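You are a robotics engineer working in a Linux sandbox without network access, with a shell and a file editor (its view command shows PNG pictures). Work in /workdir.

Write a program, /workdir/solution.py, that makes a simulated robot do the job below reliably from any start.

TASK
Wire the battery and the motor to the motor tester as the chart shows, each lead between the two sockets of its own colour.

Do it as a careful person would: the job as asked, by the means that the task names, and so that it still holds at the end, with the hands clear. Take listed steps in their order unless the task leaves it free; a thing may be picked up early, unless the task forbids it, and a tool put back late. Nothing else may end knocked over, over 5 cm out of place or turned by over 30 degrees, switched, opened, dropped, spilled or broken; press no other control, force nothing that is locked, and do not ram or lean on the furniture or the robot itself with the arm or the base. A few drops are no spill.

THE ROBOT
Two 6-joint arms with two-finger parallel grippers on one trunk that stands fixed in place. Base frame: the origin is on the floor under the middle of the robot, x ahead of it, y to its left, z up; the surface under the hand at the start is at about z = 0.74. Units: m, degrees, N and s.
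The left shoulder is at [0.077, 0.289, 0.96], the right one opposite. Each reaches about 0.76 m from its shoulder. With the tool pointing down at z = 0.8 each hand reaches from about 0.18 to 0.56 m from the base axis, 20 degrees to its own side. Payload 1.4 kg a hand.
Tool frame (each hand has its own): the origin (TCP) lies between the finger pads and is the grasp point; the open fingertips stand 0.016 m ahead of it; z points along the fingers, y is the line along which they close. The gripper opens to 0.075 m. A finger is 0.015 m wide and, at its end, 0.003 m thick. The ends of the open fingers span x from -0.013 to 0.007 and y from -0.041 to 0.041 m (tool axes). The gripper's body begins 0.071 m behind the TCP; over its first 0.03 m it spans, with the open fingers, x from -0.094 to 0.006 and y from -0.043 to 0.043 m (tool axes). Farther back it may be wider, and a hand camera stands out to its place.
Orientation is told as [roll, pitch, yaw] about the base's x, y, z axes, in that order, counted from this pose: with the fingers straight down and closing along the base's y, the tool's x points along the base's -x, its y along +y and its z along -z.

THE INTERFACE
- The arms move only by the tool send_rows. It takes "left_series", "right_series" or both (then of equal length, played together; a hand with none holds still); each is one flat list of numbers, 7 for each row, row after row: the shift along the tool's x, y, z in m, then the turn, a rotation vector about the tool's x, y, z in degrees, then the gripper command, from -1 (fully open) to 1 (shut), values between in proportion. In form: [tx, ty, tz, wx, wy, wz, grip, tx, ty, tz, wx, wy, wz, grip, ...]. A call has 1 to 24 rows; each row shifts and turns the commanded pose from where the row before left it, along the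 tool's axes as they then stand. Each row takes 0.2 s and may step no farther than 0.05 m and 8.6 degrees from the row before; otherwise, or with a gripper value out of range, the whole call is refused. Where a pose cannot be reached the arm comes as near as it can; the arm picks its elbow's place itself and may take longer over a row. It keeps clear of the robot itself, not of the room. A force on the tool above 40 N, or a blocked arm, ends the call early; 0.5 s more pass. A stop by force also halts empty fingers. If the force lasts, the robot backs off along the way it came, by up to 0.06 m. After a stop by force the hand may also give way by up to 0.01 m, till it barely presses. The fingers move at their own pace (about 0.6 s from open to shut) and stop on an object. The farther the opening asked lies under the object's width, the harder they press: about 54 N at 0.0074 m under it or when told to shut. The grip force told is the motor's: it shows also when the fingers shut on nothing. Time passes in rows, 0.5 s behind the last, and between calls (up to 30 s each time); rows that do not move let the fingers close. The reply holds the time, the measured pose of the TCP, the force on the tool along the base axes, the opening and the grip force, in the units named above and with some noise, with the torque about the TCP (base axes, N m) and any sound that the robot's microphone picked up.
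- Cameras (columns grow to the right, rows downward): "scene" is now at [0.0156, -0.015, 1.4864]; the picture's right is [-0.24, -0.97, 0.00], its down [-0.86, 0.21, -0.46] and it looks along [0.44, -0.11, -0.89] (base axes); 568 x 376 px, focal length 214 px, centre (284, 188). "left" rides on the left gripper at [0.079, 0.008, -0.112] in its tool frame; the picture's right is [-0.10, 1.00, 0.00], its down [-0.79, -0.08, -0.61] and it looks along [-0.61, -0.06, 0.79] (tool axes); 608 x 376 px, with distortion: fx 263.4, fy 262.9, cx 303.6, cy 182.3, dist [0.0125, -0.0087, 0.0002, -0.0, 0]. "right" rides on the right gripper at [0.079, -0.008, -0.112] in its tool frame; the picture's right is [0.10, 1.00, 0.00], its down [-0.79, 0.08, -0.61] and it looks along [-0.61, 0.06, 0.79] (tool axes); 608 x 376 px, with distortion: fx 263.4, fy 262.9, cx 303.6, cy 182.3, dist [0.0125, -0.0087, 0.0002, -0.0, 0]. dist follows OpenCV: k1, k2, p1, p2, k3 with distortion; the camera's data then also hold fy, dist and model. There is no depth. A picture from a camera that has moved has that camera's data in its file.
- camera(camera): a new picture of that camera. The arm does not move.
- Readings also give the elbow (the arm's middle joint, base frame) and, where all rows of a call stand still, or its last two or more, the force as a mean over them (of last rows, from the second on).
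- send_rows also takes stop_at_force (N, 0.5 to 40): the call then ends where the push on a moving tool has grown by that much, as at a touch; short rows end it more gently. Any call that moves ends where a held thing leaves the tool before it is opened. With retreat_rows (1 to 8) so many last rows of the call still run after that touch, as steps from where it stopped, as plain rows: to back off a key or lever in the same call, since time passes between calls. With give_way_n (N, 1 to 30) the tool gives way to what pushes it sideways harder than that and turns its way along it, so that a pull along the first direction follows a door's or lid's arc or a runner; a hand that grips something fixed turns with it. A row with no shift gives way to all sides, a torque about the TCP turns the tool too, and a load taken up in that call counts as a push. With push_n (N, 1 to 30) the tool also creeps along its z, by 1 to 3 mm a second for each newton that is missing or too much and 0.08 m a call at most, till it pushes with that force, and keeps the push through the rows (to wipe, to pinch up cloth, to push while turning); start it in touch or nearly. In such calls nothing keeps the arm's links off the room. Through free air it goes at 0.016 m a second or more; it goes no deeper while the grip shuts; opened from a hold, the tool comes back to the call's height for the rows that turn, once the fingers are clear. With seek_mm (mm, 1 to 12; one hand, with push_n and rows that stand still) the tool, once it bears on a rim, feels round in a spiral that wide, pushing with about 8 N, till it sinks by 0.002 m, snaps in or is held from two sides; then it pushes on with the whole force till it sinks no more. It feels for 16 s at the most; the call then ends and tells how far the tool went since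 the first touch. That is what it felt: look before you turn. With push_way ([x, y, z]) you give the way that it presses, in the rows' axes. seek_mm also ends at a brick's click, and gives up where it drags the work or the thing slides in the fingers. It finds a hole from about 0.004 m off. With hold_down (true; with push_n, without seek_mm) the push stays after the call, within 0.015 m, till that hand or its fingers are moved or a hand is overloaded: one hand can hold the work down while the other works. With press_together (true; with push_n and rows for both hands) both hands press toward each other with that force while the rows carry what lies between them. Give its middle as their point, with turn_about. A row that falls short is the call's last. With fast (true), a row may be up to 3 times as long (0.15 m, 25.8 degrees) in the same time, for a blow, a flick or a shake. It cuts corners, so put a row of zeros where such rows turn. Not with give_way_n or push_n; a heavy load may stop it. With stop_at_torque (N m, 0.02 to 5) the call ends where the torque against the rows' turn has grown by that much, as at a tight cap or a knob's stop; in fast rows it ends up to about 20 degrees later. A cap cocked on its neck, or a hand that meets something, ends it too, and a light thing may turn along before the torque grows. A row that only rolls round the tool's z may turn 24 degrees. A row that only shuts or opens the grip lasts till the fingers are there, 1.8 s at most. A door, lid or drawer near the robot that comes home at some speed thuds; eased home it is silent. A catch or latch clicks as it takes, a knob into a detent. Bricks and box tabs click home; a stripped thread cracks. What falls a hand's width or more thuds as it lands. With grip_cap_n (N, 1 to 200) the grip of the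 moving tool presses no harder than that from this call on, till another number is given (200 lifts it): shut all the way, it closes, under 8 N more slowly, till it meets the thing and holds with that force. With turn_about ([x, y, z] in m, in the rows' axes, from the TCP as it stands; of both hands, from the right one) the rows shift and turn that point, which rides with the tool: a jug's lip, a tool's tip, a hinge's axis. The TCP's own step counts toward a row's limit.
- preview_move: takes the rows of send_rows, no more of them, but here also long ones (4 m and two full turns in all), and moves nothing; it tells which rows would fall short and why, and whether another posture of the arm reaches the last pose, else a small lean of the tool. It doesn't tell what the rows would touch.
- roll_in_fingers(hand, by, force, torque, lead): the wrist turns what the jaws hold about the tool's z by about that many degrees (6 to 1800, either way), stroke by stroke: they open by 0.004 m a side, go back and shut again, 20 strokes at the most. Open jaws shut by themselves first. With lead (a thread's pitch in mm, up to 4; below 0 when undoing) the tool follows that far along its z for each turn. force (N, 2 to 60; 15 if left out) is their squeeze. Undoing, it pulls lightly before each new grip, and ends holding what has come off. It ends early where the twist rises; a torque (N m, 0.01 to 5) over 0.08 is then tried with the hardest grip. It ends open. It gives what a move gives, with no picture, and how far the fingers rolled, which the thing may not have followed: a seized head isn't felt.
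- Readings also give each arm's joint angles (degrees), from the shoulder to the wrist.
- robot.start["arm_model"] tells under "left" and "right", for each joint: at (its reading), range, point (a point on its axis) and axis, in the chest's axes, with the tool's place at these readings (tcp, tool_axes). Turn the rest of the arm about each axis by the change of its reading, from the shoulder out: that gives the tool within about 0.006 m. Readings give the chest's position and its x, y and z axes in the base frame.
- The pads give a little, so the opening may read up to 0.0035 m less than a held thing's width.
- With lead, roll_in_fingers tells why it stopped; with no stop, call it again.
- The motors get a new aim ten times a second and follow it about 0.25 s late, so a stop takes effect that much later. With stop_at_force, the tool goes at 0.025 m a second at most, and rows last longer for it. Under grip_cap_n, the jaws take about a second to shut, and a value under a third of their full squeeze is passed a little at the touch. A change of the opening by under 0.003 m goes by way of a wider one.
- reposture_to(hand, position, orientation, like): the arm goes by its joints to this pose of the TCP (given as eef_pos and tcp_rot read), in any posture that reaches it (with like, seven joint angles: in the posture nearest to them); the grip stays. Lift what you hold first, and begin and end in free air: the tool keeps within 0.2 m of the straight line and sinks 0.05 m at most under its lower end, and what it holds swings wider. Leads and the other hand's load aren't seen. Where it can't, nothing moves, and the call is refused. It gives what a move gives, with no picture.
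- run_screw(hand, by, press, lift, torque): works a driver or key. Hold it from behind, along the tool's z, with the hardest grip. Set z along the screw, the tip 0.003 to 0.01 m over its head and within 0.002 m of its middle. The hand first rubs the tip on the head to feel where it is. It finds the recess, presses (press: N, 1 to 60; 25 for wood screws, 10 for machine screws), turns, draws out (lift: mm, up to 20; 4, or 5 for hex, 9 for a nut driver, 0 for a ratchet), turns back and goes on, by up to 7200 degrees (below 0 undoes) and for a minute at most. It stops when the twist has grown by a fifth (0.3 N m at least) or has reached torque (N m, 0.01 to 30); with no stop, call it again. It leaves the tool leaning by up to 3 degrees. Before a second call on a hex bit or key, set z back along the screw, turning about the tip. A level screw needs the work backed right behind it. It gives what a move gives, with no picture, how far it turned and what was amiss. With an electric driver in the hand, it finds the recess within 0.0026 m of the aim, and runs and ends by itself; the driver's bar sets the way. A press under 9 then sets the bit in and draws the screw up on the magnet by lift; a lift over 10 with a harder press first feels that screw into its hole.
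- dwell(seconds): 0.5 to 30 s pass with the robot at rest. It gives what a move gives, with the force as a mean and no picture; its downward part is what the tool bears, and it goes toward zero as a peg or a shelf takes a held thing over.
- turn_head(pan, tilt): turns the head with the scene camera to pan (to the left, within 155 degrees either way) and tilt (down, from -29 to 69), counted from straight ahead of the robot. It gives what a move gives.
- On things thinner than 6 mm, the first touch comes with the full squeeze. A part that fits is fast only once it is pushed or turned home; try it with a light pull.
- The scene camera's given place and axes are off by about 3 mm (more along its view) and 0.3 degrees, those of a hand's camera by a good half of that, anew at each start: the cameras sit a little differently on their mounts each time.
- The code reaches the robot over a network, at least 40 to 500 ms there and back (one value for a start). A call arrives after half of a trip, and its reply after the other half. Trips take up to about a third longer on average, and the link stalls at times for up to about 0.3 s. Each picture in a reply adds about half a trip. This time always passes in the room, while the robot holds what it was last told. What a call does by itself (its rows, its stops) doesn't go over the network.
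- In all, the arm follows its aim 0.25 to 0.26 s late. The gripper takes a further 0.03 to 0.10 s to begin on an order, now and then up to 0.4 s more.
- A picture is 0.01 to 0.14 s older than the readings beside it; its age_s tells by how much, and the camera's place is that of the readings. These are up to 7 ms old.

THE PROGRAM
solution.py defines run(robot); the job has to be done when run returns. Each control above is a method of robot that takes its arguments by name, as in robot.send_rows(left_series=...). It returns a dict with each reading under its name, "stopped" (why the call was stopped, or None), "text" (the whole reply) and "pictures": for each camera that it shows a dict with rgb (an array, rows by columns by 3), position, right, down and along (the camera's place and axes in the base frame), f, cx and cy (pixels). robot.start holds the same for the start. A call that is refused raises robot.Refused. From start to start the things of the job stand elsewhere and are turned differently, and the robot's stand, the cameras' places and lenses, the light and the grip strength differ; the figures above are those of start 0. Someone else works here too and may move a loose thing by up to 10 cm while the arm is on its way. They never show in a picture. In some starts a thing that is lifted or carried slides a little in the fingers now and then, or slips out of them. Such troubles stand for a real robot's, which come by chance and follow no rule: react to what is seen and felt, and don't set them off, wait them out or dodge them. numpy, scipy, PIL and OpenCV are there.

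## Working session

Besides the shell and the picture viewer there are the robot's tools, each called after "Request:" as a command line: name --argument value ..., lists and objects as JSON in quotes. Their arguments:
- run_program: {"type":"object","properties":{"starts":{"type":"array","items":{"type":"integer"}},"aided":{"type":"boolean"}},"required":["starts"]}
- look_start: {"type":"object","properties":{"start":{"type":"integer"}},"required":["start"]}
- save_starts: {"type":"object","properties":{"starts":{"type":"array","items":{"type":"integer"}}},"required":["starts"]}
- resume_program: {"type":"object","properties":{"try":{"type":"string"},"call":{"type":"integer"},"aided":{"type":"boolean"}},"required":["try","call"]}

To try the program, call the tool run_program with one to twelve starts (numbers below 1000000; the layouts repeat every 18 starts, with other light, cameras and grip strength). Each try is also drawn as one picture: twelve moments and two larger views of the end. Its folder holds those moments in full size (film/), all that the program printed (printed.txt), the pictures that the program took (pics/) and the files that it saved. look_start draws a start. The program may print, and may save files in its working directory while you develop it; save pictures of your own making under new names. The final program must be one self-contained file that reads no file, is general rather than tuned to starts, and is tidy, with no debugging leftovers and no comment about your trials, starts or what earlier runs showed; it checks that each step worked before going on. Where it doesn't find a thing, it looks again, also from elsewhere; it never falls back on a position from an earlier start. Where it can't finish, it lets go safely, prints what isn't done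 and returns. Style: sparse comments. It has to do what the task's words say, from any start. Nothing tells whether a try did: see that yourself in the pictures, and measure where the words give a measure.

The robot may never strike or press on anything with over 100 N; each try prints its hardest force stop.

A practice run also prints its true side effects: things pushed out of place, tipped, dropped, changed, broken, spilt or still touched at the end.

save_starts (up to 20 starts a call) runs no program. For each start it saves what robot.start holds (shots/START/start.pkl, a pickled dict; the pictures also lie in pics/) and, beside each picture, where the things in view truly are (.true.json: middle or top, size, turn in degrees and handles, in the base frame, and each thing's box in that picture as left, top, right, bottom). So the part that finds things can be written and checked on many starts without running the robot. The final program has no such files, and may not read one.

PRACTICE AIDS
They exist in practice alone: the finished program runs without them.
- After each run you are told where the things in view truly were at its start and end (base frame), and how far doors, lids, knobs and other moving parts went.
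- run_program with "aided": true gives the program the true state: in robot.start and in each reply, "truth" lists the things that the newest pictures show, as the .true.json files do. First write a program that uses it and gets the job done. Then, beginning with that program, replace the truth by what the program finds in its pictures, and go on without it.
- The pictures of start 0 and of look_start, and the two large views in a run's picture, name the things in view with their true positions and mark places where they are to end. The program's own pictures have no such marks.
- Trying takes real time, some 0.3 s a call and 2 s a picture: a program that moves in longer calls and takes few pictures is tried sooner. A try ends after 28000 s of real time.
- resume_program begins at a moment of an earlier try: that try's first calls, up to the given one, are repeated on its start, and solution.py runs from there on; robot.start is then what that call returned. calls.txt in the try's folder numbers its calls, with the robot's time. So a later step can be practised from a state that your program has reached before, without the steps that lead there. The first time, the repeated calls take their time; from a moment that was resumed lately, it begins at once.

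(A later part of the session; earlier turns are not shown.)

```bash
cd /workdir; ls; wc -l src/*.py dev.py; cat src/a_geom.py src/b_vision.py
```

```text
base_dev.py
dev.py
dev_exp1.py
dev_exp2.py
ed.py
ev.sh
exp3.py
exp4.py
kin.py
layouts.pkl
lib0.py
mont.py
old
pics
pm.py
ringv.py
rp.py
runs
shots
solution.py
src
start0
study1.py
study2.py
study3.py
study4.py
t1.py
t10.py
t11.py
t12.py
t13.py
t14.py
t15.py
t16.py
t17.py
t18.py
t19.py
t2.py
t3.py
t4.py
t5.py
t6.py
t7.py
t8.py
t9.py
truecam.py
v
vis.py
  261 src/a_geom.py
  377 src/b_vision.py
  135 src/c_arm.py
  186 src/d_scene.py
  620 src/e_job.py
   82 dev.py
 1661 total
"""Wires the battery and the motor to the motor tester with the five banana leads."""
from collections import ChainMap, Counter, namedtuple
from itertools import combinations, permutations, product

import cv2
import numpy as np
from scipy.spatial.transform import Rotation

TABLE = 0.74
SOCKET_Z = TABLE + 0.030
PLUG_Z = TABLE + 0.006
RING, HOLE = 0.0095, 0.0028

# Sockets on each front panel, in m to the left of its middle.
PANELS = {
    'battery': {'red': 0.014, 'black': -0.014},
    'tester': {'red': 0.062, 'black': 0.034, 'blue': -0.006, 'yellow': -0.034, 'orange': -0.062},
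    'motor': {'blue': 0.028, 'yellow': 0.0, 'orange': -0.028},
}
COLOURS = tuple(PANELS['tester'])
SOCKETS = [(device, colour) for device in PANELS for colour in PANELS[device]]

# Boxes round the devices: from and to behind the panel, half width, height.
BOXES = [('battery', 0.0, 0.03, 0.036, 0.048), ('battery', 0.03, 0.11, 0.052, 0.055), ('tester', 0.0, 0.09, 0.085, 0.048),
         ('motor', 0.0, 0.03, 0.05, 0.048), ('motor', 0.025, 0.13, 0.035, 0.095)]

# A plug along its own x axis, and its radii.
BOOT, REAR, FRONT, TIP = -0.031, -0.021, 0.007, 0.0215
BODY_R, PIN_R, BOOT_R = 0.006, 0.002, (0.0041, 0.0025)
PIN = TIP - FRONT
CABLE_Z = TABLE + 0.0023

# Convex pieces of a finger in tool axes, y counted from its pad.
FINGER = (
    1e-3 * np.array([[5.5, 0, 16], [-5.8, 0, 16], [5.5, 2.7, 16], [-5.8, 2.7, 16],
                     [6, 0, -4], [-22.4, 0, -4], [6, 5.9, -4], [-22.4, 5.9, -4]]),
    1e-3 * np.array([[6, 0, -4], [-23, 0, -4], [6, 6.5, -4], [-23, 6.5, -4],
                     [7, 0, -52], [-75, 0, -52], [7, 26, -52], [-75, 26, -52]]),
)
GRIPPER_BODY = 1e-3 * np.array([[x, y, z] for x in (-90, 7) for y in (-62, 62) for z in (-54, -110)])
HAND = 1e-3 * np.array(  # points on the fingers' edges, the body and the camera
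    [[x, side * y, z] for z in range(16, -56, -4) for side in (-1, 1) for y in (9.5, 12.5 + 0.28 * (16 - z))
     for x in np.linspace(6, -5.8 - 0.95 * (16 - z), 4)]
    + [[x, y, -54] for x in (-90, 6) for y in (-62, 0, 62)]
    + [[x, y, z] for x, z in ((60, -125), (100, -98), (115, -118)) for y in (-32, 0, 32)])
CAMERA_END = np.array([0.085, 0.0, -0.112])
FINGERTIP = np.array([0.0055, 0.0, 0.016])
FULL_OPEN = 0.075
DOWN = np.diag([-1.0, 1.0, -1.0])
UP = np.array([0.0, 0.0, 1.0])
rad = np.radians


def unit(v):
    return v / np.linalg.norm(v, axis=-1, keepdims=True)


def ramp(x, zero, one):
    return np.clip((x - zero) / (one - zero), 0, 1)


def wrap(angle):
    return (angle + np.pi) % (2 * np.pi) - np.pi


def turn(vector):
    return cv2.Rodrigues(np.asarray(vector, float))[0]


def turn_of(R):
    return Rotation.from_matrix(R).as_rotvec()


def axes(yaw, pitch=0.0):
    cy, sy, cp, sp = np.cos(yaw), np.sin(yaw), np.cos(pitch), np.sin(pitch)
    return np.array([[cy * cp, -sy, cy * sp], [sy * cp, cy, sy * sp], [-sp, 0, cp]])


def nearest_rotation(M):
    u, _, vt = np.linalg.svd(np.asarray(M, float))
    return u @ vt


class Pose:
    def __init__(self, p, R):
        self.p, self.R = np.asarray(p, float), R

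    def __matmul__(self, other):
        return Pose(self.p + self.R @ other.p, self.R @ other.R)

    def __call__(self, points):
        return self.p + np.asarray(points) @ self.R.T

    def inv(self):
        return Pose(-self.R.T @ self.p, self.R.T)

    def shifted(self, d):
        return Pose(self.p + d, self.R)

    def along(self, distance):
        return self.shifted(self.R[:, 0] * distance)

    def raised(self, level):
        return self.shifted(UP * max(0, level - self.p[2]))

    def toward(self, other, part):
        return Pose(self.p + part * (other.p - self.p), self.R @ turn(part * turn_of(self.R.T @ other.R)))

    def apart(self, other):
        """Distance and angle to another pose."""
        return np.linalg.norm(other.p - self.p), np.linalg.norm(turn_of(self.R.T @ other.R))


def hand_pose(p, yaw, lean):
    """The hand points down, its fingers leaning forward along yaw."""
    return Pose(p, axes(yaw, -lean) @ DOWN)


def heading(hand):
    return np.arctan2(-hand.R[0, 1], hand.R[1, 1])


def plug_pose(v):
    return Pose(v[:3], axes(v[3], v[4]))


def resting(place, yaw, pitch):
    """Values of a plug on the table, its rear lifted by its cable."""
    return np.r_[place[:2], PLUG_Z + 0.006 * pitch, yaw, pitch]


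def plug_values(pose):
    a = pose.R[:, 0]
    return np.r_[pose.p, np.arctan2(a[1], a[0]), -np.arcsin(a[2])]


def socket_pose(panel, offset):
    """At the mouth of the hole, x pointing into it."""
    R = axes(panel[2])
    return Pose(np.array([panel[0], panel[1], SOCKET_Z]) + offset * R[:, 1], R)


class Camera:
    def __init__(self, picture, pose=None):
        self.picture = picture
        self.pose = pose or Pose(picture['position'], nearest_rotation(
            np.array([picture['right'], picture['down'], picture['along']]).T))
        self.f = np.array([picture['f'], picture.get('fy', picture['f'])])
        self.c = np.array([picture['cx'], picture['cy']])
        self.k = picture.get('dist', (0.0, 0.0))

    def bulge(self, n):
        r = np.minimum((n * n).sum(-1, keepdims=True), 2.5)
        return 1 + self.k[0] * r + self.k[1] * r * r

    def pixels(self, points):
        q = (points - self.pose.p) @ self.pose.R
        n = q[..., :2] / np.maximum(q[..., 2:], 1e-3)
        return n * self.bulge(n) * self.f + self.c

    def on_level(self, uv, z):
        n = (np.asarray(uv, float) - self.c) / self.f
        d = np.append(n / self.bulge(n), 1) @ self.pose.R.T
        return self.pose.p + d * (z - self.pose.p[2]) / min(d[2], -1e-3)


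class Chain:
    """Kinematics of one arm."""

    def __init__(self, start, side):
        model = start['arm_model'][side]
        chest = Pose(start['chest position'], np.array(start['chest axes'], float).T)
        self.used = [i for i, a in enumerate(model['axis']) if np.any(a)]
        self.home = rad(model['at'])[self.used]
        self.limits = rad(model['range'])[self.used]
        self.limits[2, 0] += rad(18)  # the elbow stays bent
        self.points = chest(np.array(model['point'])[self.used])
        self.axes = unit(np.array(model['axis'])[self.used] @ chest.R.T)
        self.tool = Pose(chest(model['tcp']), nearest_rotation(chest.R @ np.array(model['tool_axes']).T))

    def forward(self, q):
        R, t, points, ways = np.eye(3), np.zeros(3), [], []
        for p, a, d in zip(self.points, self.axes, q - self.home):
            points.append(R @ p + t)
            ways.append(R @ a)
            Q = turn(ways[-1] * d)
            R, t = Q @ R, Q @ (t - points[-1]) + points[-1]
        return Pose(t, R) @ self.tool, np.array(points), np.array(ways)

    def jacobian(self, q):
        pose, points, ways = self.forward(q)
        return pose, np.c_[np.cross(ways, pose.p - points), ways].T

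    def inverse(self, goal):
        q, scale = self.home, np.array([1, 1, 1, 0.2, 0.2, 0.2])
        for _ in range(30):
            pose, J = self.jacobian(q)
            J = J * scale[:, None]
            miss = np.r_[goal.p - pose.p, turn_of(goal.R @ pose.R.T)] * scale
            if np.linalg.norm(miss) < 2e-5:
                break
            step = J.T @ np.linalg.solve(J @ J.T + 1e-5 * np.eye(6), miss)
            q = np.clip(q + step * min(1, 0.4 / abs(step).max()), *self.limits.T)
        return q, np.linalg.norm(miss)


Fit = namedtuple('Fit', 'values z H rows root')


class Belief:
    """One Gaussian over named groups of unknowns."""

    def __init__(self):
        self.mean, self.cov, self.index = np.zeros(0), np.zeros((0, 0)), {}

    def __contains__(self, name):
        return name in self.index

    def __getitem__(self, name):
        return self.mean[self.index[name]]

    def put(self, name, mean, spread):
        if name not in self.index:
            self.index[name] = len(self.mean) + np.arange(len(mean))
            self.mean, self.cov = np.pad(self.mean, (0, len(mean))), np.pad(self.cov, (0, len(mean)))
        i = self.index[name]
        self.mean[i] = mean
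        self.cov[i, :] = self.cov[:, i] = 0
        self.loosen(name, spread)

    def loosen(self, name, spread):
        i = self.index[name]
        self.cov[i, i] += np.square(spread)

    def solve(self, names, residuals, guess=None):
        """Best values of these groups given residuals(values), which are in standard deviations."""
        i = np.concatenate([self.index[n] for n in names])
        cuts = np.cumsum([len(self.index[n]) for n in names])[:-1]
        root = np.linalg.cholesky(self.cov[np.ix_(i, i)] + 1e-14 * np.eye(len(i)))

        def values(z):
            return ChainMap(dict(zip(names, np.split(self.mean[i] + root @ z, cuts))), self)

        z = np.zeros(len(i)) if guess is None else guess.z
        for _ in range(3):
            r = residuals(values(z))
            J = np.array([residuals(values(z + 1e-4 * e)) - r for e in np.eye(len(i))]).T / 1e-4
            step = np.zeros(len(i))
            for width in (8, 4, 2, 1, 1):
                weighted = J.T / (1 + ((r + J @ step) / width) ** 2)
                H = weighted @ J + np.eye(len(i))
                step = -np.linalg.solve(H, weighted @ r + z)
            z = z + step
            if step @ H @ step < 0.3:
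                break
        return Fit(values(z), z, H, i, root)

    def accept(self, fit):
        gain = np.linalg.solve(fit.root, self.cov[fit.rows]).T
        self.mean = self.mean + gain @ fit.z
        self.cov = self.cov - gain @ (np.eye(len(fit.z)) - np.linalg.inv(fit.H)) @ gain.T


CELL = 0.0015


def sample(image, uv):
    uv = np.asarray(uv, np.float32)
    out = cv2.remap(image, uv.reshape(-1, uv.shape[-2], 2), None, cv2.INTER_LINEAR,
                    borderMode=cv2.BORDER_CONSTANT)
    return out.reshape(uv.shape[:-1] + image.shape[2:])


def white_balance(rgb, before):
    """Gains that give the green mat its own colour, and the mat's brightness."""
    px = cv2.blur(rgb, (5, 5))[::3, ::3].reshape(-1, 3) + 1.0
    tint = np.log(px[:, [0, 2]] / px[:, 1:2])
    mat = (px[:, 1] > 45) & (tint.sum(1) < -0.14) & (tint[:, 0] < 0.02) & (tint.min(1) > -0.45)
    if mat.sum() < 1000:
        return before
    red, blue = np.median(tint[mat], 0)
    return np.exp([-0.15 - red, 0, -0.135 - blue]), np.median(px[mat, 1])


def colour_maps(image, level):
    """How much each pixel looks like each material, from 0 to 1."""
    smooth = cv2.GaussianBlur(image, (0, 0), 0.6)
    r, g, b = cv2.split(smooth)
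    top = smooth.max(2)
    sat = (top - smooth.min(2)) / (top + 8)
    hue = np.degrees(np.arctan2(1.732 * (g - b), 2 * r - g - b))
    green = (g - (r + b) / 2) / (g + 8)
    mat = ramp(green, 0.06, 0.1) * ramp(sat, 0.3, 0.22)
    light = g * (cv2.GaussianBlur(mat, (0, 0), 12) + 0.01) / (cv2.GaussianBlur(g * mat, (0, 0), 12) + 0.01 * level)
    strong = ramp(sat, 0.3, 0.55)
    maps = {
        'red': strong * ramp(hue, -30, -15) * ramp(hue, 15, 10),
        'orange': strong * ramp(hue, 10, 15) * ramp(hue, 36, 30),
        'yellow': strong * ramp(hue, 36, 44) * ramp(hue, 75, 62),
        'gold': ramp(sat, 0.25, 0.5) * ramp(hue, 28, 36) * ramp(hue, 80, 62),
        'blue': ramp(sat, 0.25, 0.48) * ramp(hue, -175, -160) * ramp(hue, -105, -120),
        'black': ramp(light, 0.85, 0.6) * ramp(green, 0.13, 0.06) * ramp(sat, 0.35, 0.22),
        'dark': ramp(light, 0.85, 0.6) * ramp(sat, 0.4, 0.3),
        'panel': ramp(light, 0.7, 0.9) * ramp(sat, 0.3, 0.18),
        'mat': mat,
    }
    return {name: m.astype(np.float32) for name, m in maps.items()}


def plug_corners():
    t = (np.arange(8) + 0.5) * np.pi / 4
    r = BODY_R / np.cos(np.pi / 8)
    return np.array([[x, r * np.cos(a), r * np.sin(a)] for x in (REAR, FRONT) for a in t])


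def plug_outline(camera, pose):
    """Points of a plug's outline in its own axes, their outward normals in the picture, and their parts."""
    corners, x = plug_corners(), np.array([1.0, 0, 0])
    eye = pose.inv()(camera.pose.p)
    side = unit(np.array([0, -eye[2], eye[1]]))
    height = np.hypot(eye[1], eye[2])
    found = []

    def line(a, b, inner, part):
        u, v, w = camera.pixels(pose([a, b, inner]))
        length = np.linalg.norm(v - u)
        if length > 1.5:
            n = np.array([v[1] - u[1], u[0] - v[0]]) / length
            count = int(np.clip(length / 3, 1, 8))
            found.extend((a + (b - a) * (k + 0.5) / count, n * np.sign(n @ (u - w)), part) for k in range(count))

    hull = cv2.convexHull(camera.pixels(pose(corners)).astype(np.float32), returnPoints=False)[:, 0]
    for a, b in zip(corners[hull], corners[np.roll(hull, 1)]):
        if a[0] != b[0]:
            line(a, b, corners.mean(0), 'side')
        else:
            line(a, b, corners.mean(0), 'front' if a[0] == FRONT else 'rear')
    found = [f for f in found if f[2] != 'rear' or abs(f[0] @ side) > BOOT_R[0] + (0.0005 if eye[0] > -0.06 else -0.0002)]
    boot = REAR - 0.002 - 0.0045 * abs(eye[0] - REAR) / height
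    pin = FRONT + 0.001 + BODY_R * max(0, FRONT - eye[0]) / height
    for s in (side, -side):
        if boot > BOOT + 0.002:
            line(x * boot + s * np.interp(boot, (BOOT, REAR), BOOT_R[::-1]), x * BOOT + s * BOOT_R[1], x * BOOT, 'boot')
        if pin < TIP - 0.005:
            line(x * pin + s * PIN_R, x * (TIP - 0.004) + s * PIN_R, x * pin, 'pin')
    ball = x * (TIP - 0.0015)
    sight = unit(ball - eye)
    ahead = unit(x - sight * sight[0])
    for t in (-0.6, -0.2, 0.2, 0.6):
        point = ball + 0.0015 * (ahead * np.cos(t) + side * np.sin(t))
        u, w = camera.pixels(pose([point, ball]))
        found.append((point, unit(u - w), 'tip'))
    return [np.array(column) for column in zip(*found)]


def circle(radius, count):
    t = (np.arange(count) + 0.5) * 2 * np.pi / count
    return np.c_[np.zeros(count), radius * np.cos(t), radius * np.sin(t)]


def plug_template(eye):
    """Points in a plug's axes, seen from eye: on its body, on its pin, beside it, behind it and ahead of it."""
    x, side, height = np.array([1.0, 0, 0]), unit(np.array([0, -eye[2], eye[1]])), np.hypot(eye[1], eye[2])
    behind, ahead = (1e3 * BODY_R * max(0, d) / height for d in (eye[0] - REAR, FRONT - eye[0]))
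    pin, boot = min(19.5, 10 + ahead), max(-36, -24 - behind)

    def patch(*groups):
        return 1e-3 * np.array([x * s + side * t for along, across in groups for s in along for t in across])

    return (patch((np.linspace(-20, 6, 7), (-4.2, 0, 4.2)), ((boot, boot - 4, boot - 8), (0,))),
            patch((np.linspace(pin, 20.5, 4), (0,))),
            patch((np.linspace(-20, 6, 6), (-9, 9)), ((boot - 3, boot - 8), (-6, 6)), ((max(pin, 17) + 2,), (-4.5, 4.5))),
            patch(((-40, -44, -48), (-3, 0, 3))), patch(((26, 30, 34), (-3, 0, 3))))


def plug_hull(margin):
    r = BODY_R + margin
    return np.vstack([circle(r, 8) + [FRONT, 0, 0], circle(r, 8) + [REAR, 0, 0], circle(r - 0.003, 8) + [BOOT, 0, 0]])


def pin_hull():
    return np.vstack([circle(PIN_R + 0.0005, 6) + [x, 0, 0] for x in (FRONT, TIP)])


class Outline(namedtuple('Outline', 'points normals seen weights')):
    """Edge points found in a picture for the points of a model."""

    def misses(self, camera, pose):
        return ((camera.pixels(pose(self.points)) - self.seen) * self.normals).sum(1)

    def residuals(self, camera, pose):
        miss = self.misses(camera, pose)
        return self.weights * (miss - 0.5 * (miss @ self.weights) / (self.weights.sum() + 1e-9)) / 0.8

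    def quality(self, camera, pose):
        return self.weights @ (abs(self.misses(camera, pose)) < 1.3) / max(len(self.weights), 12)


class View:
    """One picture of a hand's camera with the readings that belong to it."""

    def __init__(self, arm, picture):
        self.arm, self.picture, self.q = arm, picture, arm.q
        self.read = Camera(picture).pose @ arm.mount.inv()
        arm.balance = white_balance(picture['rgb'], arm.balance)
        self.image = (picture['rgb'] * arm.balance[0]).astype(np.float32)
        self.maps = colour_maps(self.image, arm.balance[1])
        self.free = np.ones(self.image.shape[:2], np.float32)
        self.width = arm.width
        own = self.own_camera(arm.belief)
        for sign in (1, -1):
            for piece in FINGER:
                self.hide(own.pixels((piece + [0, arm.width / 2, 0]) * [1, sign, 1]))
        self.hide(own.pixels(GRIPPER_BODY))
        self.past_fingers = self.free.copy()
        self.holding = False
        self.cached = None, None

    def hide(self, uv):
        hull = cv2.convexHull(np.round(np.clip(uv, -2000, 2000) * 16).astype(np.int32))
        cv2.fillConvexPoly(self.free, hull, 0.0, shift=4)

    def hand(self, values):
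        error = values[self.arm.side]
        if self.cached[0] != error.tobytes():
            self.cached = error.tobytes(), self.arm.corrected(self.read, self.q, error)
        return self.cached[1]

    def own_camera(self, values):
        return Camera(self.picture, self.arm.mount @ Pose(values[self.arm.side][12:], np.eye(3)))

    def camera(self, values):
        return Camera(self.picture, self.hand(values) @ self.own_camera(values).pose)

    def edges(self, uv, normals, reach, inner, outer=None):
        """Along each normal, the place where inner material gives way to outer, and how clear that is."""
        t = np.arange(-reach - 3, reach + 3.01, 0.5)
        line = uv[:, None] + t[:, None] * normals[:, None]
        colour, inside = sample(self.image, line), inner(line)
        step = np.clip(np.roll(inside, 4, 1) - np.roll(inside, -4, 1), 0, 1)
        if outer is not None:
            step = step * np.roll(outer(line), -4, 1)
        slope = np.roll(colour, 1, 1) - np.roll(colour, -1, 1)
        score = step ** 2 * np.sqrt(np.linalg.norm(slope, axis=2)) * np.exp(-0.5 * (t / (reach + 1)) ** 2)
        row, best = np.arange(len(uv)), (score * (abs(t) <= reach)).argmax(1)
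        near = np.clip(best[:, None] + np.arange(-3, 4), 0, len(t) - 1)
        change = colour[row, near[:, 0]] - colour[row, near[:, -1]]
        mass = np.clip((slope[row[:, None], near] * change[:, None]).sum(2), 0, None) ** 2 + 1e-9
        seen = uv + normals * ((mass * t[near]).sum(1) / mass.sum(1))[:, None]
        return seen, ramp(step[row, best], 0.2, 0.55)

    def clear(self, uv, normals):
        return sample(self.free, uv[:, None] + np.array([-2, 0, 2.5])[:, None] * normals[:, None]).min(1) > 0.9

    def sight_fingers(self):
        """Finds from the open fingers' outlines how the camera sits on its mount. False if they are unclear."""
        belief, side = self.arm.belief, self.arm.side
        corners = FINGER[0][[6, 2, 0, 1, 5]] + [0, self.width / 2, 0]
        along = [(a + (b - a) * t, b - a) for a, b, count in zip(corners, corners[1:], (7, 2, 4, 6))
                 for t in np.arange(1, count + 1) / (count + 1)]
        points, ways = np.array(along).transpose(1, 0, 2)
        points, ways = np.vstack([points, points * [1, -1, 1]]), np.vstack([ways, ways * [-1, 1, -1]])
        fit, values = None, belief
        for reach in (8, 5, 3, 2):
            camera = self.own_camera(values)
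            uv = camera.pixels(points)
            normals = unit(camera.pixels(points + 0.01 * ways) - uv)[:, ::-1] * [1, -1]
            normals *= -np.sign(normals[7, 1])
            inside = [[x, sign * (self.width / 2 + 0.002), z] for x in (-6, 0, 5) for z in (-8, -4, 0) for sign in (1, -1)]
            finger = np.median(sample(self.image, camera.pixels(np.array(inside) * [1e-3, 1, 1e-3])), 0)
            contrast = max(20, 1.6 * abs(self.arm.balance[1] - finger[1]))
            seen, weights = self.edges(uv, normals, reach, lambda line: ramp(
                np.linalg.norm(sample(self.image, line) - finger, axis=-1) / contrast, 0.5, 0.25), self.material('mat'))
            fit = belief.solve([side], lambda v: weights * ((self.own_camera(v).pixels(points) - seen) * normals).sum(1) / 0.7, fit)
            values = fit.values
        if weights.reshape(2, -1).mean(1).min() < 0.6:
            return False
        belief.accept(fit)
        return True

    def material(self, name):
        return lambda uv: sample(self.maps[name], uv)

    def plug_edges(self, camera, pose, colour, reach):
        points, normals, parts = plug_outline(camera, pose)
        uv = camera.pixels(pose(points))
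        metal = np.isin(parts, ('pin', 'tip'))[:, None]
        seen, weights = self.edges(uv, normals, reach, lambda line: np.where(
            metal, sample(self.maps['gold'], line), sample(self.maps[colour], line)))
        clear = self.clear(uv, normals) | (metal[:, 0] & (sample(self.free, uv) > 0.5))
        golden = colour in ('orange', 'yellow')
        if self.holding and colour != 'black':
            clear |= (parts != 'side') & (sample(self.past_fingers, uv + 2 * normals) < 0.5) & ~metal[:, 0]
        if self.holding and not golden:
            clear |= metal[:, 0]
        if golden:
            pin = camera.pixels(pose([[FRONT, 0, 0], [TIP, 0, 0]]))
            across = unit(pin[1] - pin[0])[::-1] * [1, -1]
            half = PIN_R * camera.f[0] / np.linalg.norm(pose.p - camera.pose.p)
            clear &= (parts != 'front') | (abs((uv - pin[0]) @ across) > half + 0.5)
        return Outline(points[clear], normals[clear], seen[clear], weights[clear])

    def circle_edges(self, camera, pose, points, reach, inner, outer):
        uv = camera.pixels(pose(points))
        tangent = unit(np.roll(uv, 1, 0) - np.roll(uv, -1, 0) + 1e-9)
        normals = tangent[:, ::-1] * [1, -1]
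        normals *= np.sign(((uv - uv.mean(0)) * normals).sum(1))[:, None]
        seen, weights = self.edges(uv, normals, reach, inner, outer)
        clear = self.clear(uv, normals)
        return Outline(points[clear], normals[clear], seen[clear], weights[clear])

    def socket_edges(self, camera, pose, colour, reach):
        """The outlines of a socket's ring and, from near by, of its hole."""
        ring = self.material(ring_material(colour))
        found = [self.circle_edges(camera, pose, circle(RING, 24), reach, ring, self.material('panel'))]
        if colour != 'black' and pose.apart(camera.pose)[0] < 0.22:
            found.append(self.circle_edges(camera, pose, circle(HOLE, 10), min(reach, 2.5), lambda uv: 1 - ring(uv), ring))
        return [outline for outline in found if outline.weights.sum() > 2.5]

    def fit_plug(self, belief, names, place, colour, reaches=(4, 2.5), extra=lambda values: []):
        """Fits these groups so that a plug at place(values) matches the picture. Gives the fit and its quality."""
        fit, values = None, belief
        for reach in reaches:
            outline = self.plug_edges(self.camera(values), place(values), colour, reach)
            fit = belief.solve(names, lambda v: np.r_[outline.residuals(self.camera(v), place(v)), extra(v)], fit)
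            values = fit.values
        return fit, outline.quality(self.camera(values), place(values))

    def rings_in_sight(self, values, devices):
        camera, found = self.camera(values), []
        for device in devices:
            for colour, offset in PANELS[device].items():
                pose = socket_pose(values[device], offset)
                way = pose.p - camera.pose.p
                uv = camera.pixels(pose.p)
                if (unit(way) @ pose.R[:, 0] > 0.4 and np.linalg.norm(way) < 0.48
                        and np.all(uv > 0) and np.all(uv < self.free.shape[::-1])):
                    found.append((device, colour))
        return found

    def ring_shift(self, values, rings, radius):
        """The shift in pixels that lays the expected rings onto those in the picture."""
        camera = self.camera(values)
        steps = np.arange(-radius, radius + 0.1, 1.5)
        shifts = np.stack(np.meshgrid(steps, steps), -1).reshape(-1, 1, 2)
        score = -0.25 * (shifts[:, 0] ** 2).sum(1) / radius ** 2
        for device, colour in rings:
            pose = socket_pose(values[device], PANELS[device][colour])
            inside = sample(self.maps[ring_material(colour)] * self.free, camera.pixels(pose(circle(0.0076, 12))) + shifts)
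            around = sample(self.maps['panel'] * self.free, camera.pixels(pose(circle(0.0122, 12))) + shifts)
            score = score + (0.5 if colour == 'black' else 1) * (inside * around).mean(1) ** 2
        return shifts[score.argmax(), 0], score.max()

    def ring_blobs(self, values, colour):
        """Middles of the round patches of a colour, as if they were at the sockets' height."""
        camera, found = self.camera(values), []
        count, _, stats, middles = cv2.connectedComponentsWithStats(((self.maps[colour] * self.free) > 0.5).astype(np.uint8))
        for k in range(1, count):
            pose = Pose(camera.on_level(middles[k], SOCKET_Z), np.eye(3))
            area = cv2.contourArea(camera.pixels(pose(circle(RING, 16))).astype(np.float32))
            around = sample(self.maps['panel'], camera.pixels(pose(circle(0.0135, 16)))).mean()
            if np.linalg.norm(pose.p - camera.pose.p) < 0.55 and 0.45 * area < stats[k, 4] < 1.8 * area and around > 0.75:
                found.append(pose.p)
        return found

    def shows(self, camera, points):
        return sample(self.free, camera.pixels(np.atleast_2d(points))) > 0.9

    def plug_scores(self, camera, pose, colour, shifts):
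        """How much a plug at pose, moved by each shift in pixels, looks like the picture."""
        def seen(name, points, hidden=0.0):
            uv = camera.pixels(pose(points)) + shifts[:, None]
            free = sample(self.free, uv)
            return sample(self.maps[name], uv) * free + hidden * (1 - free)

        body, pin, beside, behind, ahead = plug_template(pose.inv()(camera.pose.p))
        tail, nose = (seen(colour, points, 0.5).reshape(-1, 3, 3).max(2).mean(1) for points in (behind, ahead))
        return (0.64 * seen(colour, body).mean(1) + 0.24 * seen('gold', pin).mean(1) + 0.12 * tail
                - 0.55 * seen(colour, beside).mean(1) - 0.3 * nose)

    def from_above(self, camera, material, level, farthest):
        """A grid of places at that level, and how much each shows the material."""
        xs, ys = np.arange(0.17, farthest, CELL), np.arange(-0.55, 0.55, CELL)
        grid = np.stack(np.broadcast_arrays(xs[None], ys[:, None], level), -1)
        sight = unit(grid - camera.pose.p)
        steep = (sight[..., 2] < -0.42) & (sight @ camera.pose.R[:, 2] > 0.5)
        return grid, sample(self.maps[material] * self.free, camera.pixels(grid)) * steep

    def cable_pieces(self, camera, colour, farthest):
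        """Straight pieces of a cable with bare mat on both sides, as plug values."""
        grid, own = self.from_above(camera, colour, CABLE_Z, farthest)
        mat = self.from_above(camera, 'mat', CABLE_Z, farthest)[1]
        x, y = np.meshgrid(*[np.arange(-14, 15) * CELL] * 2)
        found = []
        for yaw in rad(np.arange(-90, 90, 15)):
            along, across = abs(x * np.cos(yaw) + y * np.sin(yaw)), abs(y * np.cos(yaw) - x * np.sin(yaw))
            line, sides = (along < 0.012) & (across < 0.001), (along < 0.014) & (across > 0.006) & (across < 0.014)
            score = cv2.filter2D(own, -1, line / line.sum()) * (cv2.filter2D(mat, -1, sides / sides.sum()) > 0.95)
            peaks = (score > 0.75) & (score >= cv2.dilate(score, np.ones((7, 7))))
            found += [np.r_[place, yaw, 0] for place in grid[peaks]]
        return found

    def plug_guesses(self, camera, colour, farthest):
        """Likely places of lying plugs, best first, as (score, plug values)."""
        grid, top = self.from_above(camera, colour, PLUG_Z, farthest)
        seeds = (cv2.blur(top, (6, 6)) > 0.62) & (cv2.blur(top, (27, 27)) < 0.66)
        tiles = np.argwhere(seeds) // 16
        found = []
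        for tile in np.unique(tiles, axis=0):
            places = grid[seeds][(tiles == tile).all(1)]
            shifts = camera.pixels(places) - camera.pixels(places.mean(0))
            for yaw, pitch in product(rad(np.arange(-180, 180, 10)), rad([0, 18])):
                scores = self.plug_scores(camera, plug_pose(resting(places.mean(0), yaw, pitch)), colour, shifts)
                found.append((scores.max() - 0.25 * pitch, resting(places[scores.argmax()], yaw, pitch)))
        kept = []
        for score, plug in sorted(found, key=lambda f: -f[0]):
            if score > 0.42 and not any(overlap(plug, other) for _, other in kept):
                kept.append((score, plug))
        return kept[:5]

    def clutter(self, camera, points, plug=None):
        """The share of these points that seems taken up by leads, not counting the plug itself."""
        uv = camera.pixels(points)
        known = sample(self.free, uv) > 0.9
        if plug is not None:
            hull = cv2.convexHull(camera.pixels(plug_pose(plug)(plug_hull(0))).astype(np.float32))
            known &= np.array([cv2.pointPolygonTest(hull, (float(u), float(v)), True) < -1.5 for u, v in uv])
        taken = ramp(np.max([sample(self.maps[colour], uv) for colour in COLOURS], 0), 0.45, 0.8)
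        return (taken[known].sum() + 0.3) / (known.sum() + 3)


def overlap(plug, other):
    along, across, _ = plug_pose(other).inv()(plug_pose(plug).along(-0.007).p)
    return abs(along + 0.007) < 0.02 and abs(across) < 0.008


def ring_material(colour):
    return 'dark' if colour == 'black' else colour
```

```bash
cd /workdir; cat src/c_arm.py src/d_scene.py
```

```text
STIFFNESS = np.array([200, 300, 300, 14, 14, 14])  # of the joints, N m per radian
SAFE_LEVEL = TABLE + 0.095


class Arm:
    """Moves one hand to true poses. Its part of the belief: joint offsets, their slopes, the camera's shift."""

    def __init__(self, robot, side, belief):
        self.robot, self.side, self.belief = robot, side, belief
        self.sign = 1 if side == 'left' else -1
        self.chain = Chain(robot.start, side)
        self.mount = self.chain.tool.inv() @ Camera(robot.start['pictures'][side]).pose
        self.balance = np.ones(3), 100.0
        self.grip, self.heard = -1.0, ''
        self.note(robot.start)
        self.aim, self.last_q = self.read, self.q
        self.middle_q = self.chain.inverse(hand_pose([0.42, 0.12 * self.sign, 0.8], 0, rad(15)))[0]
        belief.put(side, np.zeros(15), np.r_[rad([1.5, 3, 3, 3, 2, 4]), [0.025] * 6, 0.0015, 0.0015, 0.0035])
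        lever = self.chain.jacobian(self.middle_q)[1][:3]
        belief.accept(belief.solve([side], lambda v: lever @ v[side][:6] / 0.007))

    def note(self, reply):
        self.read = Pose(reply[self.side + '_eef_pos'],
                         Rotation.from_euler('xyz', reply[self.side + '_tcp_rot'], degrees=True).as_matrix() @ DOWN)
        self.q = rad(reply[self.side + '_joint angles'])[self.chain.used]
        self.width = reply[self.side + '_grip_width']
        self.listen(reply)

    def listen(self, reply):
        self.heard += ''.join(line for line in reply.get('text', '').splitlines() if line.startswith('heard'))

    def corrected(self, pose, q, error):
        slip = error[:6] + error[6:12] * (q - self.middle_q)
        return self.chain.forward(q + slip)[0] @ self.chain.forward(q)[0].inv() @ pose

    def pose(self, values=None):
        return self.corrected(self.read, self.q, (self.belief if values is None else values)[self.side])

    def joints_for(self, pose):
        """The joint readings at which the hand truly is at pose, and how far short of it it stays."""
        q, miss = self.chain.inverse(pose)
        error = self.belief[self.side]
        return (q - error[:6] + error[6:12] * self.middle_q) / (1 + error[6:12]), miss

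    def command_for(self, pose, push=np.zeros(6)):
        """The soft joints are aimed beyond their places by as much as this push will bend them."""
        q = self.joints_for(pose)[0]
        return self.chain.forward(q + self.chain.jacobian(q)[1].T @ push / STIFFNESS)[0]

    def margin(self, pose):
        """Degrees left to the nearest joint limit; below zero out of reach or too near the robot's body."""
        q, miss = self.joints_for(pose)
        if miss > 5e-4:
            return -1000 * miss
        hand = self.chain.forward(q)[0]
        x, _, z = hand(CAMERA_END)
        if hand.p[0] < 0.215 or x < (0.196 if z < 0.876 else 0.145):
            return -1
        return np.degrees(np.minimum(q - self.chain.limits[:, 0], self.chain.limits[:, 1] - q).min())

    def rows_to(self, goal, step):
        shift, spin = goal.p - self.aim.p, turn_of(self.aim.R.T @ goal.R)
        count = int(max(1, np.ceil(np.linalg.norm(shift) / step), np.ceil(np.linalg.norm(spin) / min(rad(7), 6 * step))))
        rows = [np.r_[(self.aim.R @ turn(spin * k / count)).T @ shift / count, np.degrees(spin) / count, self.grip]
                for k in range(count)]
        self.aim = goal
        return rows

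    def send(self, rows, loaded=False, **options):
        """True if all rows ran. Free of load, the aim that is kept here follows the readings."""
        for k in range(0, len(rows), 24):
            reply = self.robot.send_rows(**{self.side + '_series': np.ravel(rows[k:k + 24]).tolist()}, **options)
            self.note(reply)
            if reply['stopped'] or 'out of reach' in reply['text']:
                self.aim = self.read
                return False
        if not loaded:
            distance, angle = self.aim.apart(self.read)
            self.aim = self.aim.toward(self.read, 1 if distance > 0.01 or angle > rad(2.5) else 0.25)
        return True

    def go(self, *legs, **options):
        """Each leg is a true pose and the length of a row on the way to it."""
        return self.send([row for pose, step in legs for row in self.rows_to(self.command_for(pose), step)], **options)

    def nudge(self, *legs, **options):
        """Like go, but counted from where the hand has stuck."""
        self.aim = self.command_for(self.pose())
        return self.go(*legs, **options)

    def press(self, pose, push, step):
        return self.send(self.rows_to(self.command_for(pose, push), step), loaded=True)

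    def cross_to(self, goal, step):
        """A long straight move in free air, in pieces that each stay within reach."""
        for _ in range(2):
            stops = [self.pose(), goal]
            if abs(heading(goal) - heading(stops[0])) > rad(150):
                stops.insert(1, hand_pose((goal.p + stops[0].p) / 2, (heading(goal) + heading(stops[0])) / 2, rad(15)))
            legs = []
            for a, b in zip(stops, stops[1:]):
                distance, angle = a.apart(b)
                count = int(1 + max(distance / 0.085, angle / rad(27)))
                legs += [(a.toward(b, (k + 1) / count), step) for k in range(count)]
            if self.go(*legs) or self.grip == 1:
                break

    def travel(self, goal, width):
        """Up, across and down. The fingers go to that width only once they are clear of the leads."""
        here = self.pose()
        if here.p[2] < SAFE_LEVEL - 0.01:
            self.go((here.raised(SAFE_LEVEL), 0.02))
        self.open_to(width)
        self.cross_to(goal.raised(SAFE_LEVEL), 0.045)
        if goal.p[2] < SAFE_LEVEL:
            self.go((goal, 0.008))

    def open_to(self, width):
        self.grip = float(np.clip(1 - 2 * width / FULL_OPEN, -1, 1))

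    def move_fingers(self, width, force=200):
        self.open_to(width)
        self.send([np.r_[np.zeros(6), self.grip]], grip_cap_n=force)

    def look(self):
        reply = self.robot.camera(camera=self.side)
        self.listen(reply)
        moved = abs(self.q - self.last_q)
        self.belief.loosen(self.side, np.r_[np.hypot(rad(0.08), 0.012 * moved + 0.004 * moved.max()), np.zeros(9)])
        self.last_q = self.q
        view = View(self, reply['pictures'][self.side])
        self.read = view.read
        return view


Plug = namedtuple('Plug', 'colour values quality crowding')
OPENING = 0.019
GRIP_AT = -0.015
LANDINGS = (GRIP_AT, -0.019, -0.011, -0.023, -0.007)


def lying(values):
    return plug_pose(values['plug'])


def in_hand(values, group='held'):
    """The held plug in tool axes."""
    return Pose(np.zeros(3), DOWN) @ plug_pose(values[group])


def finger_room(plug, at):
    """Points beside a lying plug that the open fingers pass through."""
    return plug_pose(np.r_[plug[:2], TABLE, plug[3], 0])(
        [[at + s, side * t, z] for z, near, far in ((0.0025, -0.002, 0.012), (0.013, -0.005, 0.015))
         for s in np.linspace(near, far, 12) for side in (-1, 1) for t in (0.008, 0.0105, 0.013)])


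class Scene:
    """What the hands' cameras have shown of the devices and the plugs."""

    def __init__(self, belief):
        self.belief = belief
        self.filled = set()
        self.loose = {colour: [] for colour in COLOURS}

    def socket(self, device, colour):
        return socket_pose(self.belief[device], PANELS[device][colour])

    def seated(self, device, colour):
        return self.socket(device, colour).along(-FRONT)

    def full(self, colour):
        return [device for device, c in self.filled if c == colour]

    def empty(self, colour):
        return [device for device, c in SOCKETS if c == colour and (device, c) not in self.filled]

    def bench(self):
        return socket_pose(self.belief['tester'], 0)

    def look(self, arm, radius=20):
        """A new picture, with the hand's pose corrected by the sockets in it."""
        view = arm.look()
        self.mask_seated(view, 0.0005)
        free = view.free.copy()
        if arm.grip == 1:
            self.mask(view, view.own_camera(self.belief), in_hand(self.belief)(plug_hull(0.001)))
            self.mask(view, view.own_camera(self.belief), in_hand(self.belief)(pin_hull()))
        self.track_rings(view, radius)
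        view.free = free
        self.mask_seated(view, 0.002)
        return view

    def mask_seated(self, view, margin):
        for socket in self.filled:
            self.mask(view, view.camera(self.belief), self.seated(*socket)(plug_hull(margin)))

    @staticmethod
    def mask(view, camera, points):
        ahead = camera.pose.inv()(points)[:, 2] > 0.02
        if ahead.sum() > 2:
            view.hide(camera.pixels(points[ahead]))

    def track_rings(self, view, radius):
        belief = self.belief
        rings = view.rings_in_sight(belief, [device for device in PANELS if device in belief])
        if not rings:
            return

        def places(values):
            return [socket_pose(values[device], PANELS[device][colour]) for device, colour in rings]

        def middles(values):
            return view.camera(values).pixels(np.array([pose.p for pose in places(values)]))

        def residuals(values):
            camera, poses = view.camera(values), places(values)
            return np.concatenate([outline.residuals(camera, poses[k]) for k, outline in outlines])

        shift, score = view.ring_shift(belief, rings, radius)
        names, seen = [view.arm.side] + sorted({device for device, _ in rings}), middles(belief) + shift * (score > 0.25)
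        fit = belief.solve(names, lambda v: (middles(v) - seen).ravel() / 1.5)
        for reach in (5, 3, 2):
            outlines = [(k, outline) for k, pose in enumerate(places(fit.values))
                        for outline in view.socket_edges(view.camera(fit.values), pose, rings[k][1], reach)]
            if sum(outline.weights.sum() for _, outline in outlines) < 7:
                return
            fit = belief.solve(names, residuals, fit)
        belief.accept(fit)

    def spot_devices(self, view):
        """The tester is known by its row of colours, the others by the rings to its left and right."""
        belief = self.belief
        for _ in range(2):
            blobs = {c: view.ring_blobs(belief, c) for c in ('red', 'blue', 'yellow', 'orange')}
            triples = [(y, b - o) for y in blobs['yellow'] for b in blobs['blue'] for o in blobs['orange']
                       if np.linalg.norm((b + o) / 2 - y) < 0.005 and 0.044 < np.linalg.norm(b - o) < 0.07 and b[1] > o[1]]
            if 'tester' in belief:
                break
            for middle, span in triples:
                if any(np.linalg.norm(middle + span * 96 / 56 - red) < 0.016 for red in blobs['red']):
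                    belief.put('tester', np.r_[(middle + span * 34 / 56)[:2], np.arctan2(-span[0], span[1])], [0.03, 0.03, 0.2])
                    self.track_rings(view, 20)
                    break
            else:
                return
        bench = self.bench()
        for device, places, offset, sign in (('motor', [t[0] for t in triples], 0, -1), ('battery', blobs['red'], 0.014, 1)):
            for place in places:
                ahead, left, _ = bench.inv()(place)
                if device not in belief and abs(ahead) < 0.04 and 0.11 < sign * left < 0.3:
                    belief.put(device, np.r_[(place - offset * bench.R[:, 1])[:2], belief['tester'][2]], [0.02, 0.02, 0.04])
                    belief.accept(belief.solve([device, 'tester'], lambda v: (v[device][2:] - v['tester'][2:]) / 0.01))
                    self.track_rings(view, 20)

    def find_plugs(self, view, colour, least):
        camera, found = view.camera(self.belief), []
        for score, guess in view.plug_guesses(camera, colour, self.bench().p[0] + 0.09):
            quality = 0
            for pitch in (0, rad(18)):
                self.belief.put('plug', resting(guess, guess[3], pitch), [0.004, 0.004, 0.0007, 0.15, 0.02 + 0.25 * pitch])
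                fit, match = view.fit_plug(self.belief, ['plug'], lying, colour)
                if match > quality + 0.12 or pitch == 0:
                    quality, values = match, fit.values['plug']
            if (score + quality) / 2 > least and not any(overlap(values, other.values) for other in found):
                crowding = min(view.clutter(camera, finger_room(values, at), values) for at in LANDINGS)
                found.append(Plug(colour, values, (score + quality) / 2, crowding))
        return found

    def scan(self, view, colours, least=0.66):
        """Renews the lists of loose plugs where this picture shows the table."""
        camera = view.camera(self.belief)
        for device, near, far, half, height in BOXES:
            self.mask(view, camera, socket_pose(self.belief[device], 0)(
                [[x, y, z + TABLE - SOCKET_Z] for x in (near, far) for y in (-half, half) for z in (0, height)]))
        for colour in colours:
            found = self.find_plugs(view, colour, least)
            unseen = [old for old in self.loose[colour]
                      if not view.shows(camera, plug_pose(old.values)([[BOOT, 0, 0], [0, 0, 0], [TIP, 0, 0]])).all()
                      and not any(np.linalg.norm(old.values[:2] - new.values[:2]) < 0.015 for new in found)]
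            self.loose[colour] = sorted(found + unseen, key=lambda plug: -plug.quality)[:len(self.empty(colour))]

    def depth_seen(self, view, device, colour):
        """How deep the pin is in this socket: 0 if the plug is gone, None if the picture does not tell."""
        view.free = view.past_fingers.copy()
        camera, socket = view.camera(self.belief), self.socket(device, colour)
        body = socket([[s, t, 0.003] for s in np.linspace(-0.026, -0.014, 6) for t in (-0.002, 0, 0.002)])
        if socket.apart(camera.pose)[0] > 0.29 or not view.shows(camera, np.vstack([body, socket.along(-0.04).p])).all():
            return None
        if sample(view.maps[colour], camera.pixels(body)).mean() < 0.4:
            return 0 if sample(view.maps['mat'] + view.maps['panel'], camera.pixels(body)).mean() > 0.5 else None
        view.hide(camera.pixels(socket(circle(RING + 0.001, 12))))
        view.hide(camera.pixels(socket([[s, t, 0] for s in (-0.008, 0.02) for t in (-0.004, 0.004)])))
        best = 0.55, None
        for depth in (0.0135, 0.009, 0.0045):
            self.belief.put('seat', [depth - TIP, 0, 0, 0, 0], [0.003, 0.0004, 0.0003, 0.02, 0.01])
            fit, quality = view.fit_plug(self.belief, ['seat'], lambda v: socket @ plug_pose(v['seat']), colour)
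            if quality > best[0]:
                best = quality + 0.1, fit.values['seat'][0] + TIP
        return best[1]

    def exposure(self, point, colour):
        """How surely this lead, once plugged in, hangs over that point."""
        ends = [self.bench().inv()(self.socket(*socket).p)[1] for socket in SOCKETS if socket[1] == colour]
        ahead, left, _ = self.bench().inv()(point)
        return ramp(min(left - min(ends), max(ends) - left), -0.03, 0.01) * ramp(ahead, -0.19, -0.14)

    def bumps(self, hand):
        """Whether the hand at this pose would touch a device or a plug in its socket."""
        points = hand(HAND)
        for device, near, far, half, height in BOXES:
            x, y, z = socket_pose(self.belief[device], 0).inv()(points).T
            if np.any((x > near - 0.003) & (x < far) & (abs(y) < half + 0.003) & (z + SOCKET_Z - TABLE < height)):
                return True
        for socket in self.filled:
            x, y, z = self.seated(*socket).inv()(points).T
            if np.any((x > REAR) & (x < FRONT) & (abs(y) < BODY_R) & (z < BODY_R)):
                return True
        return False
```

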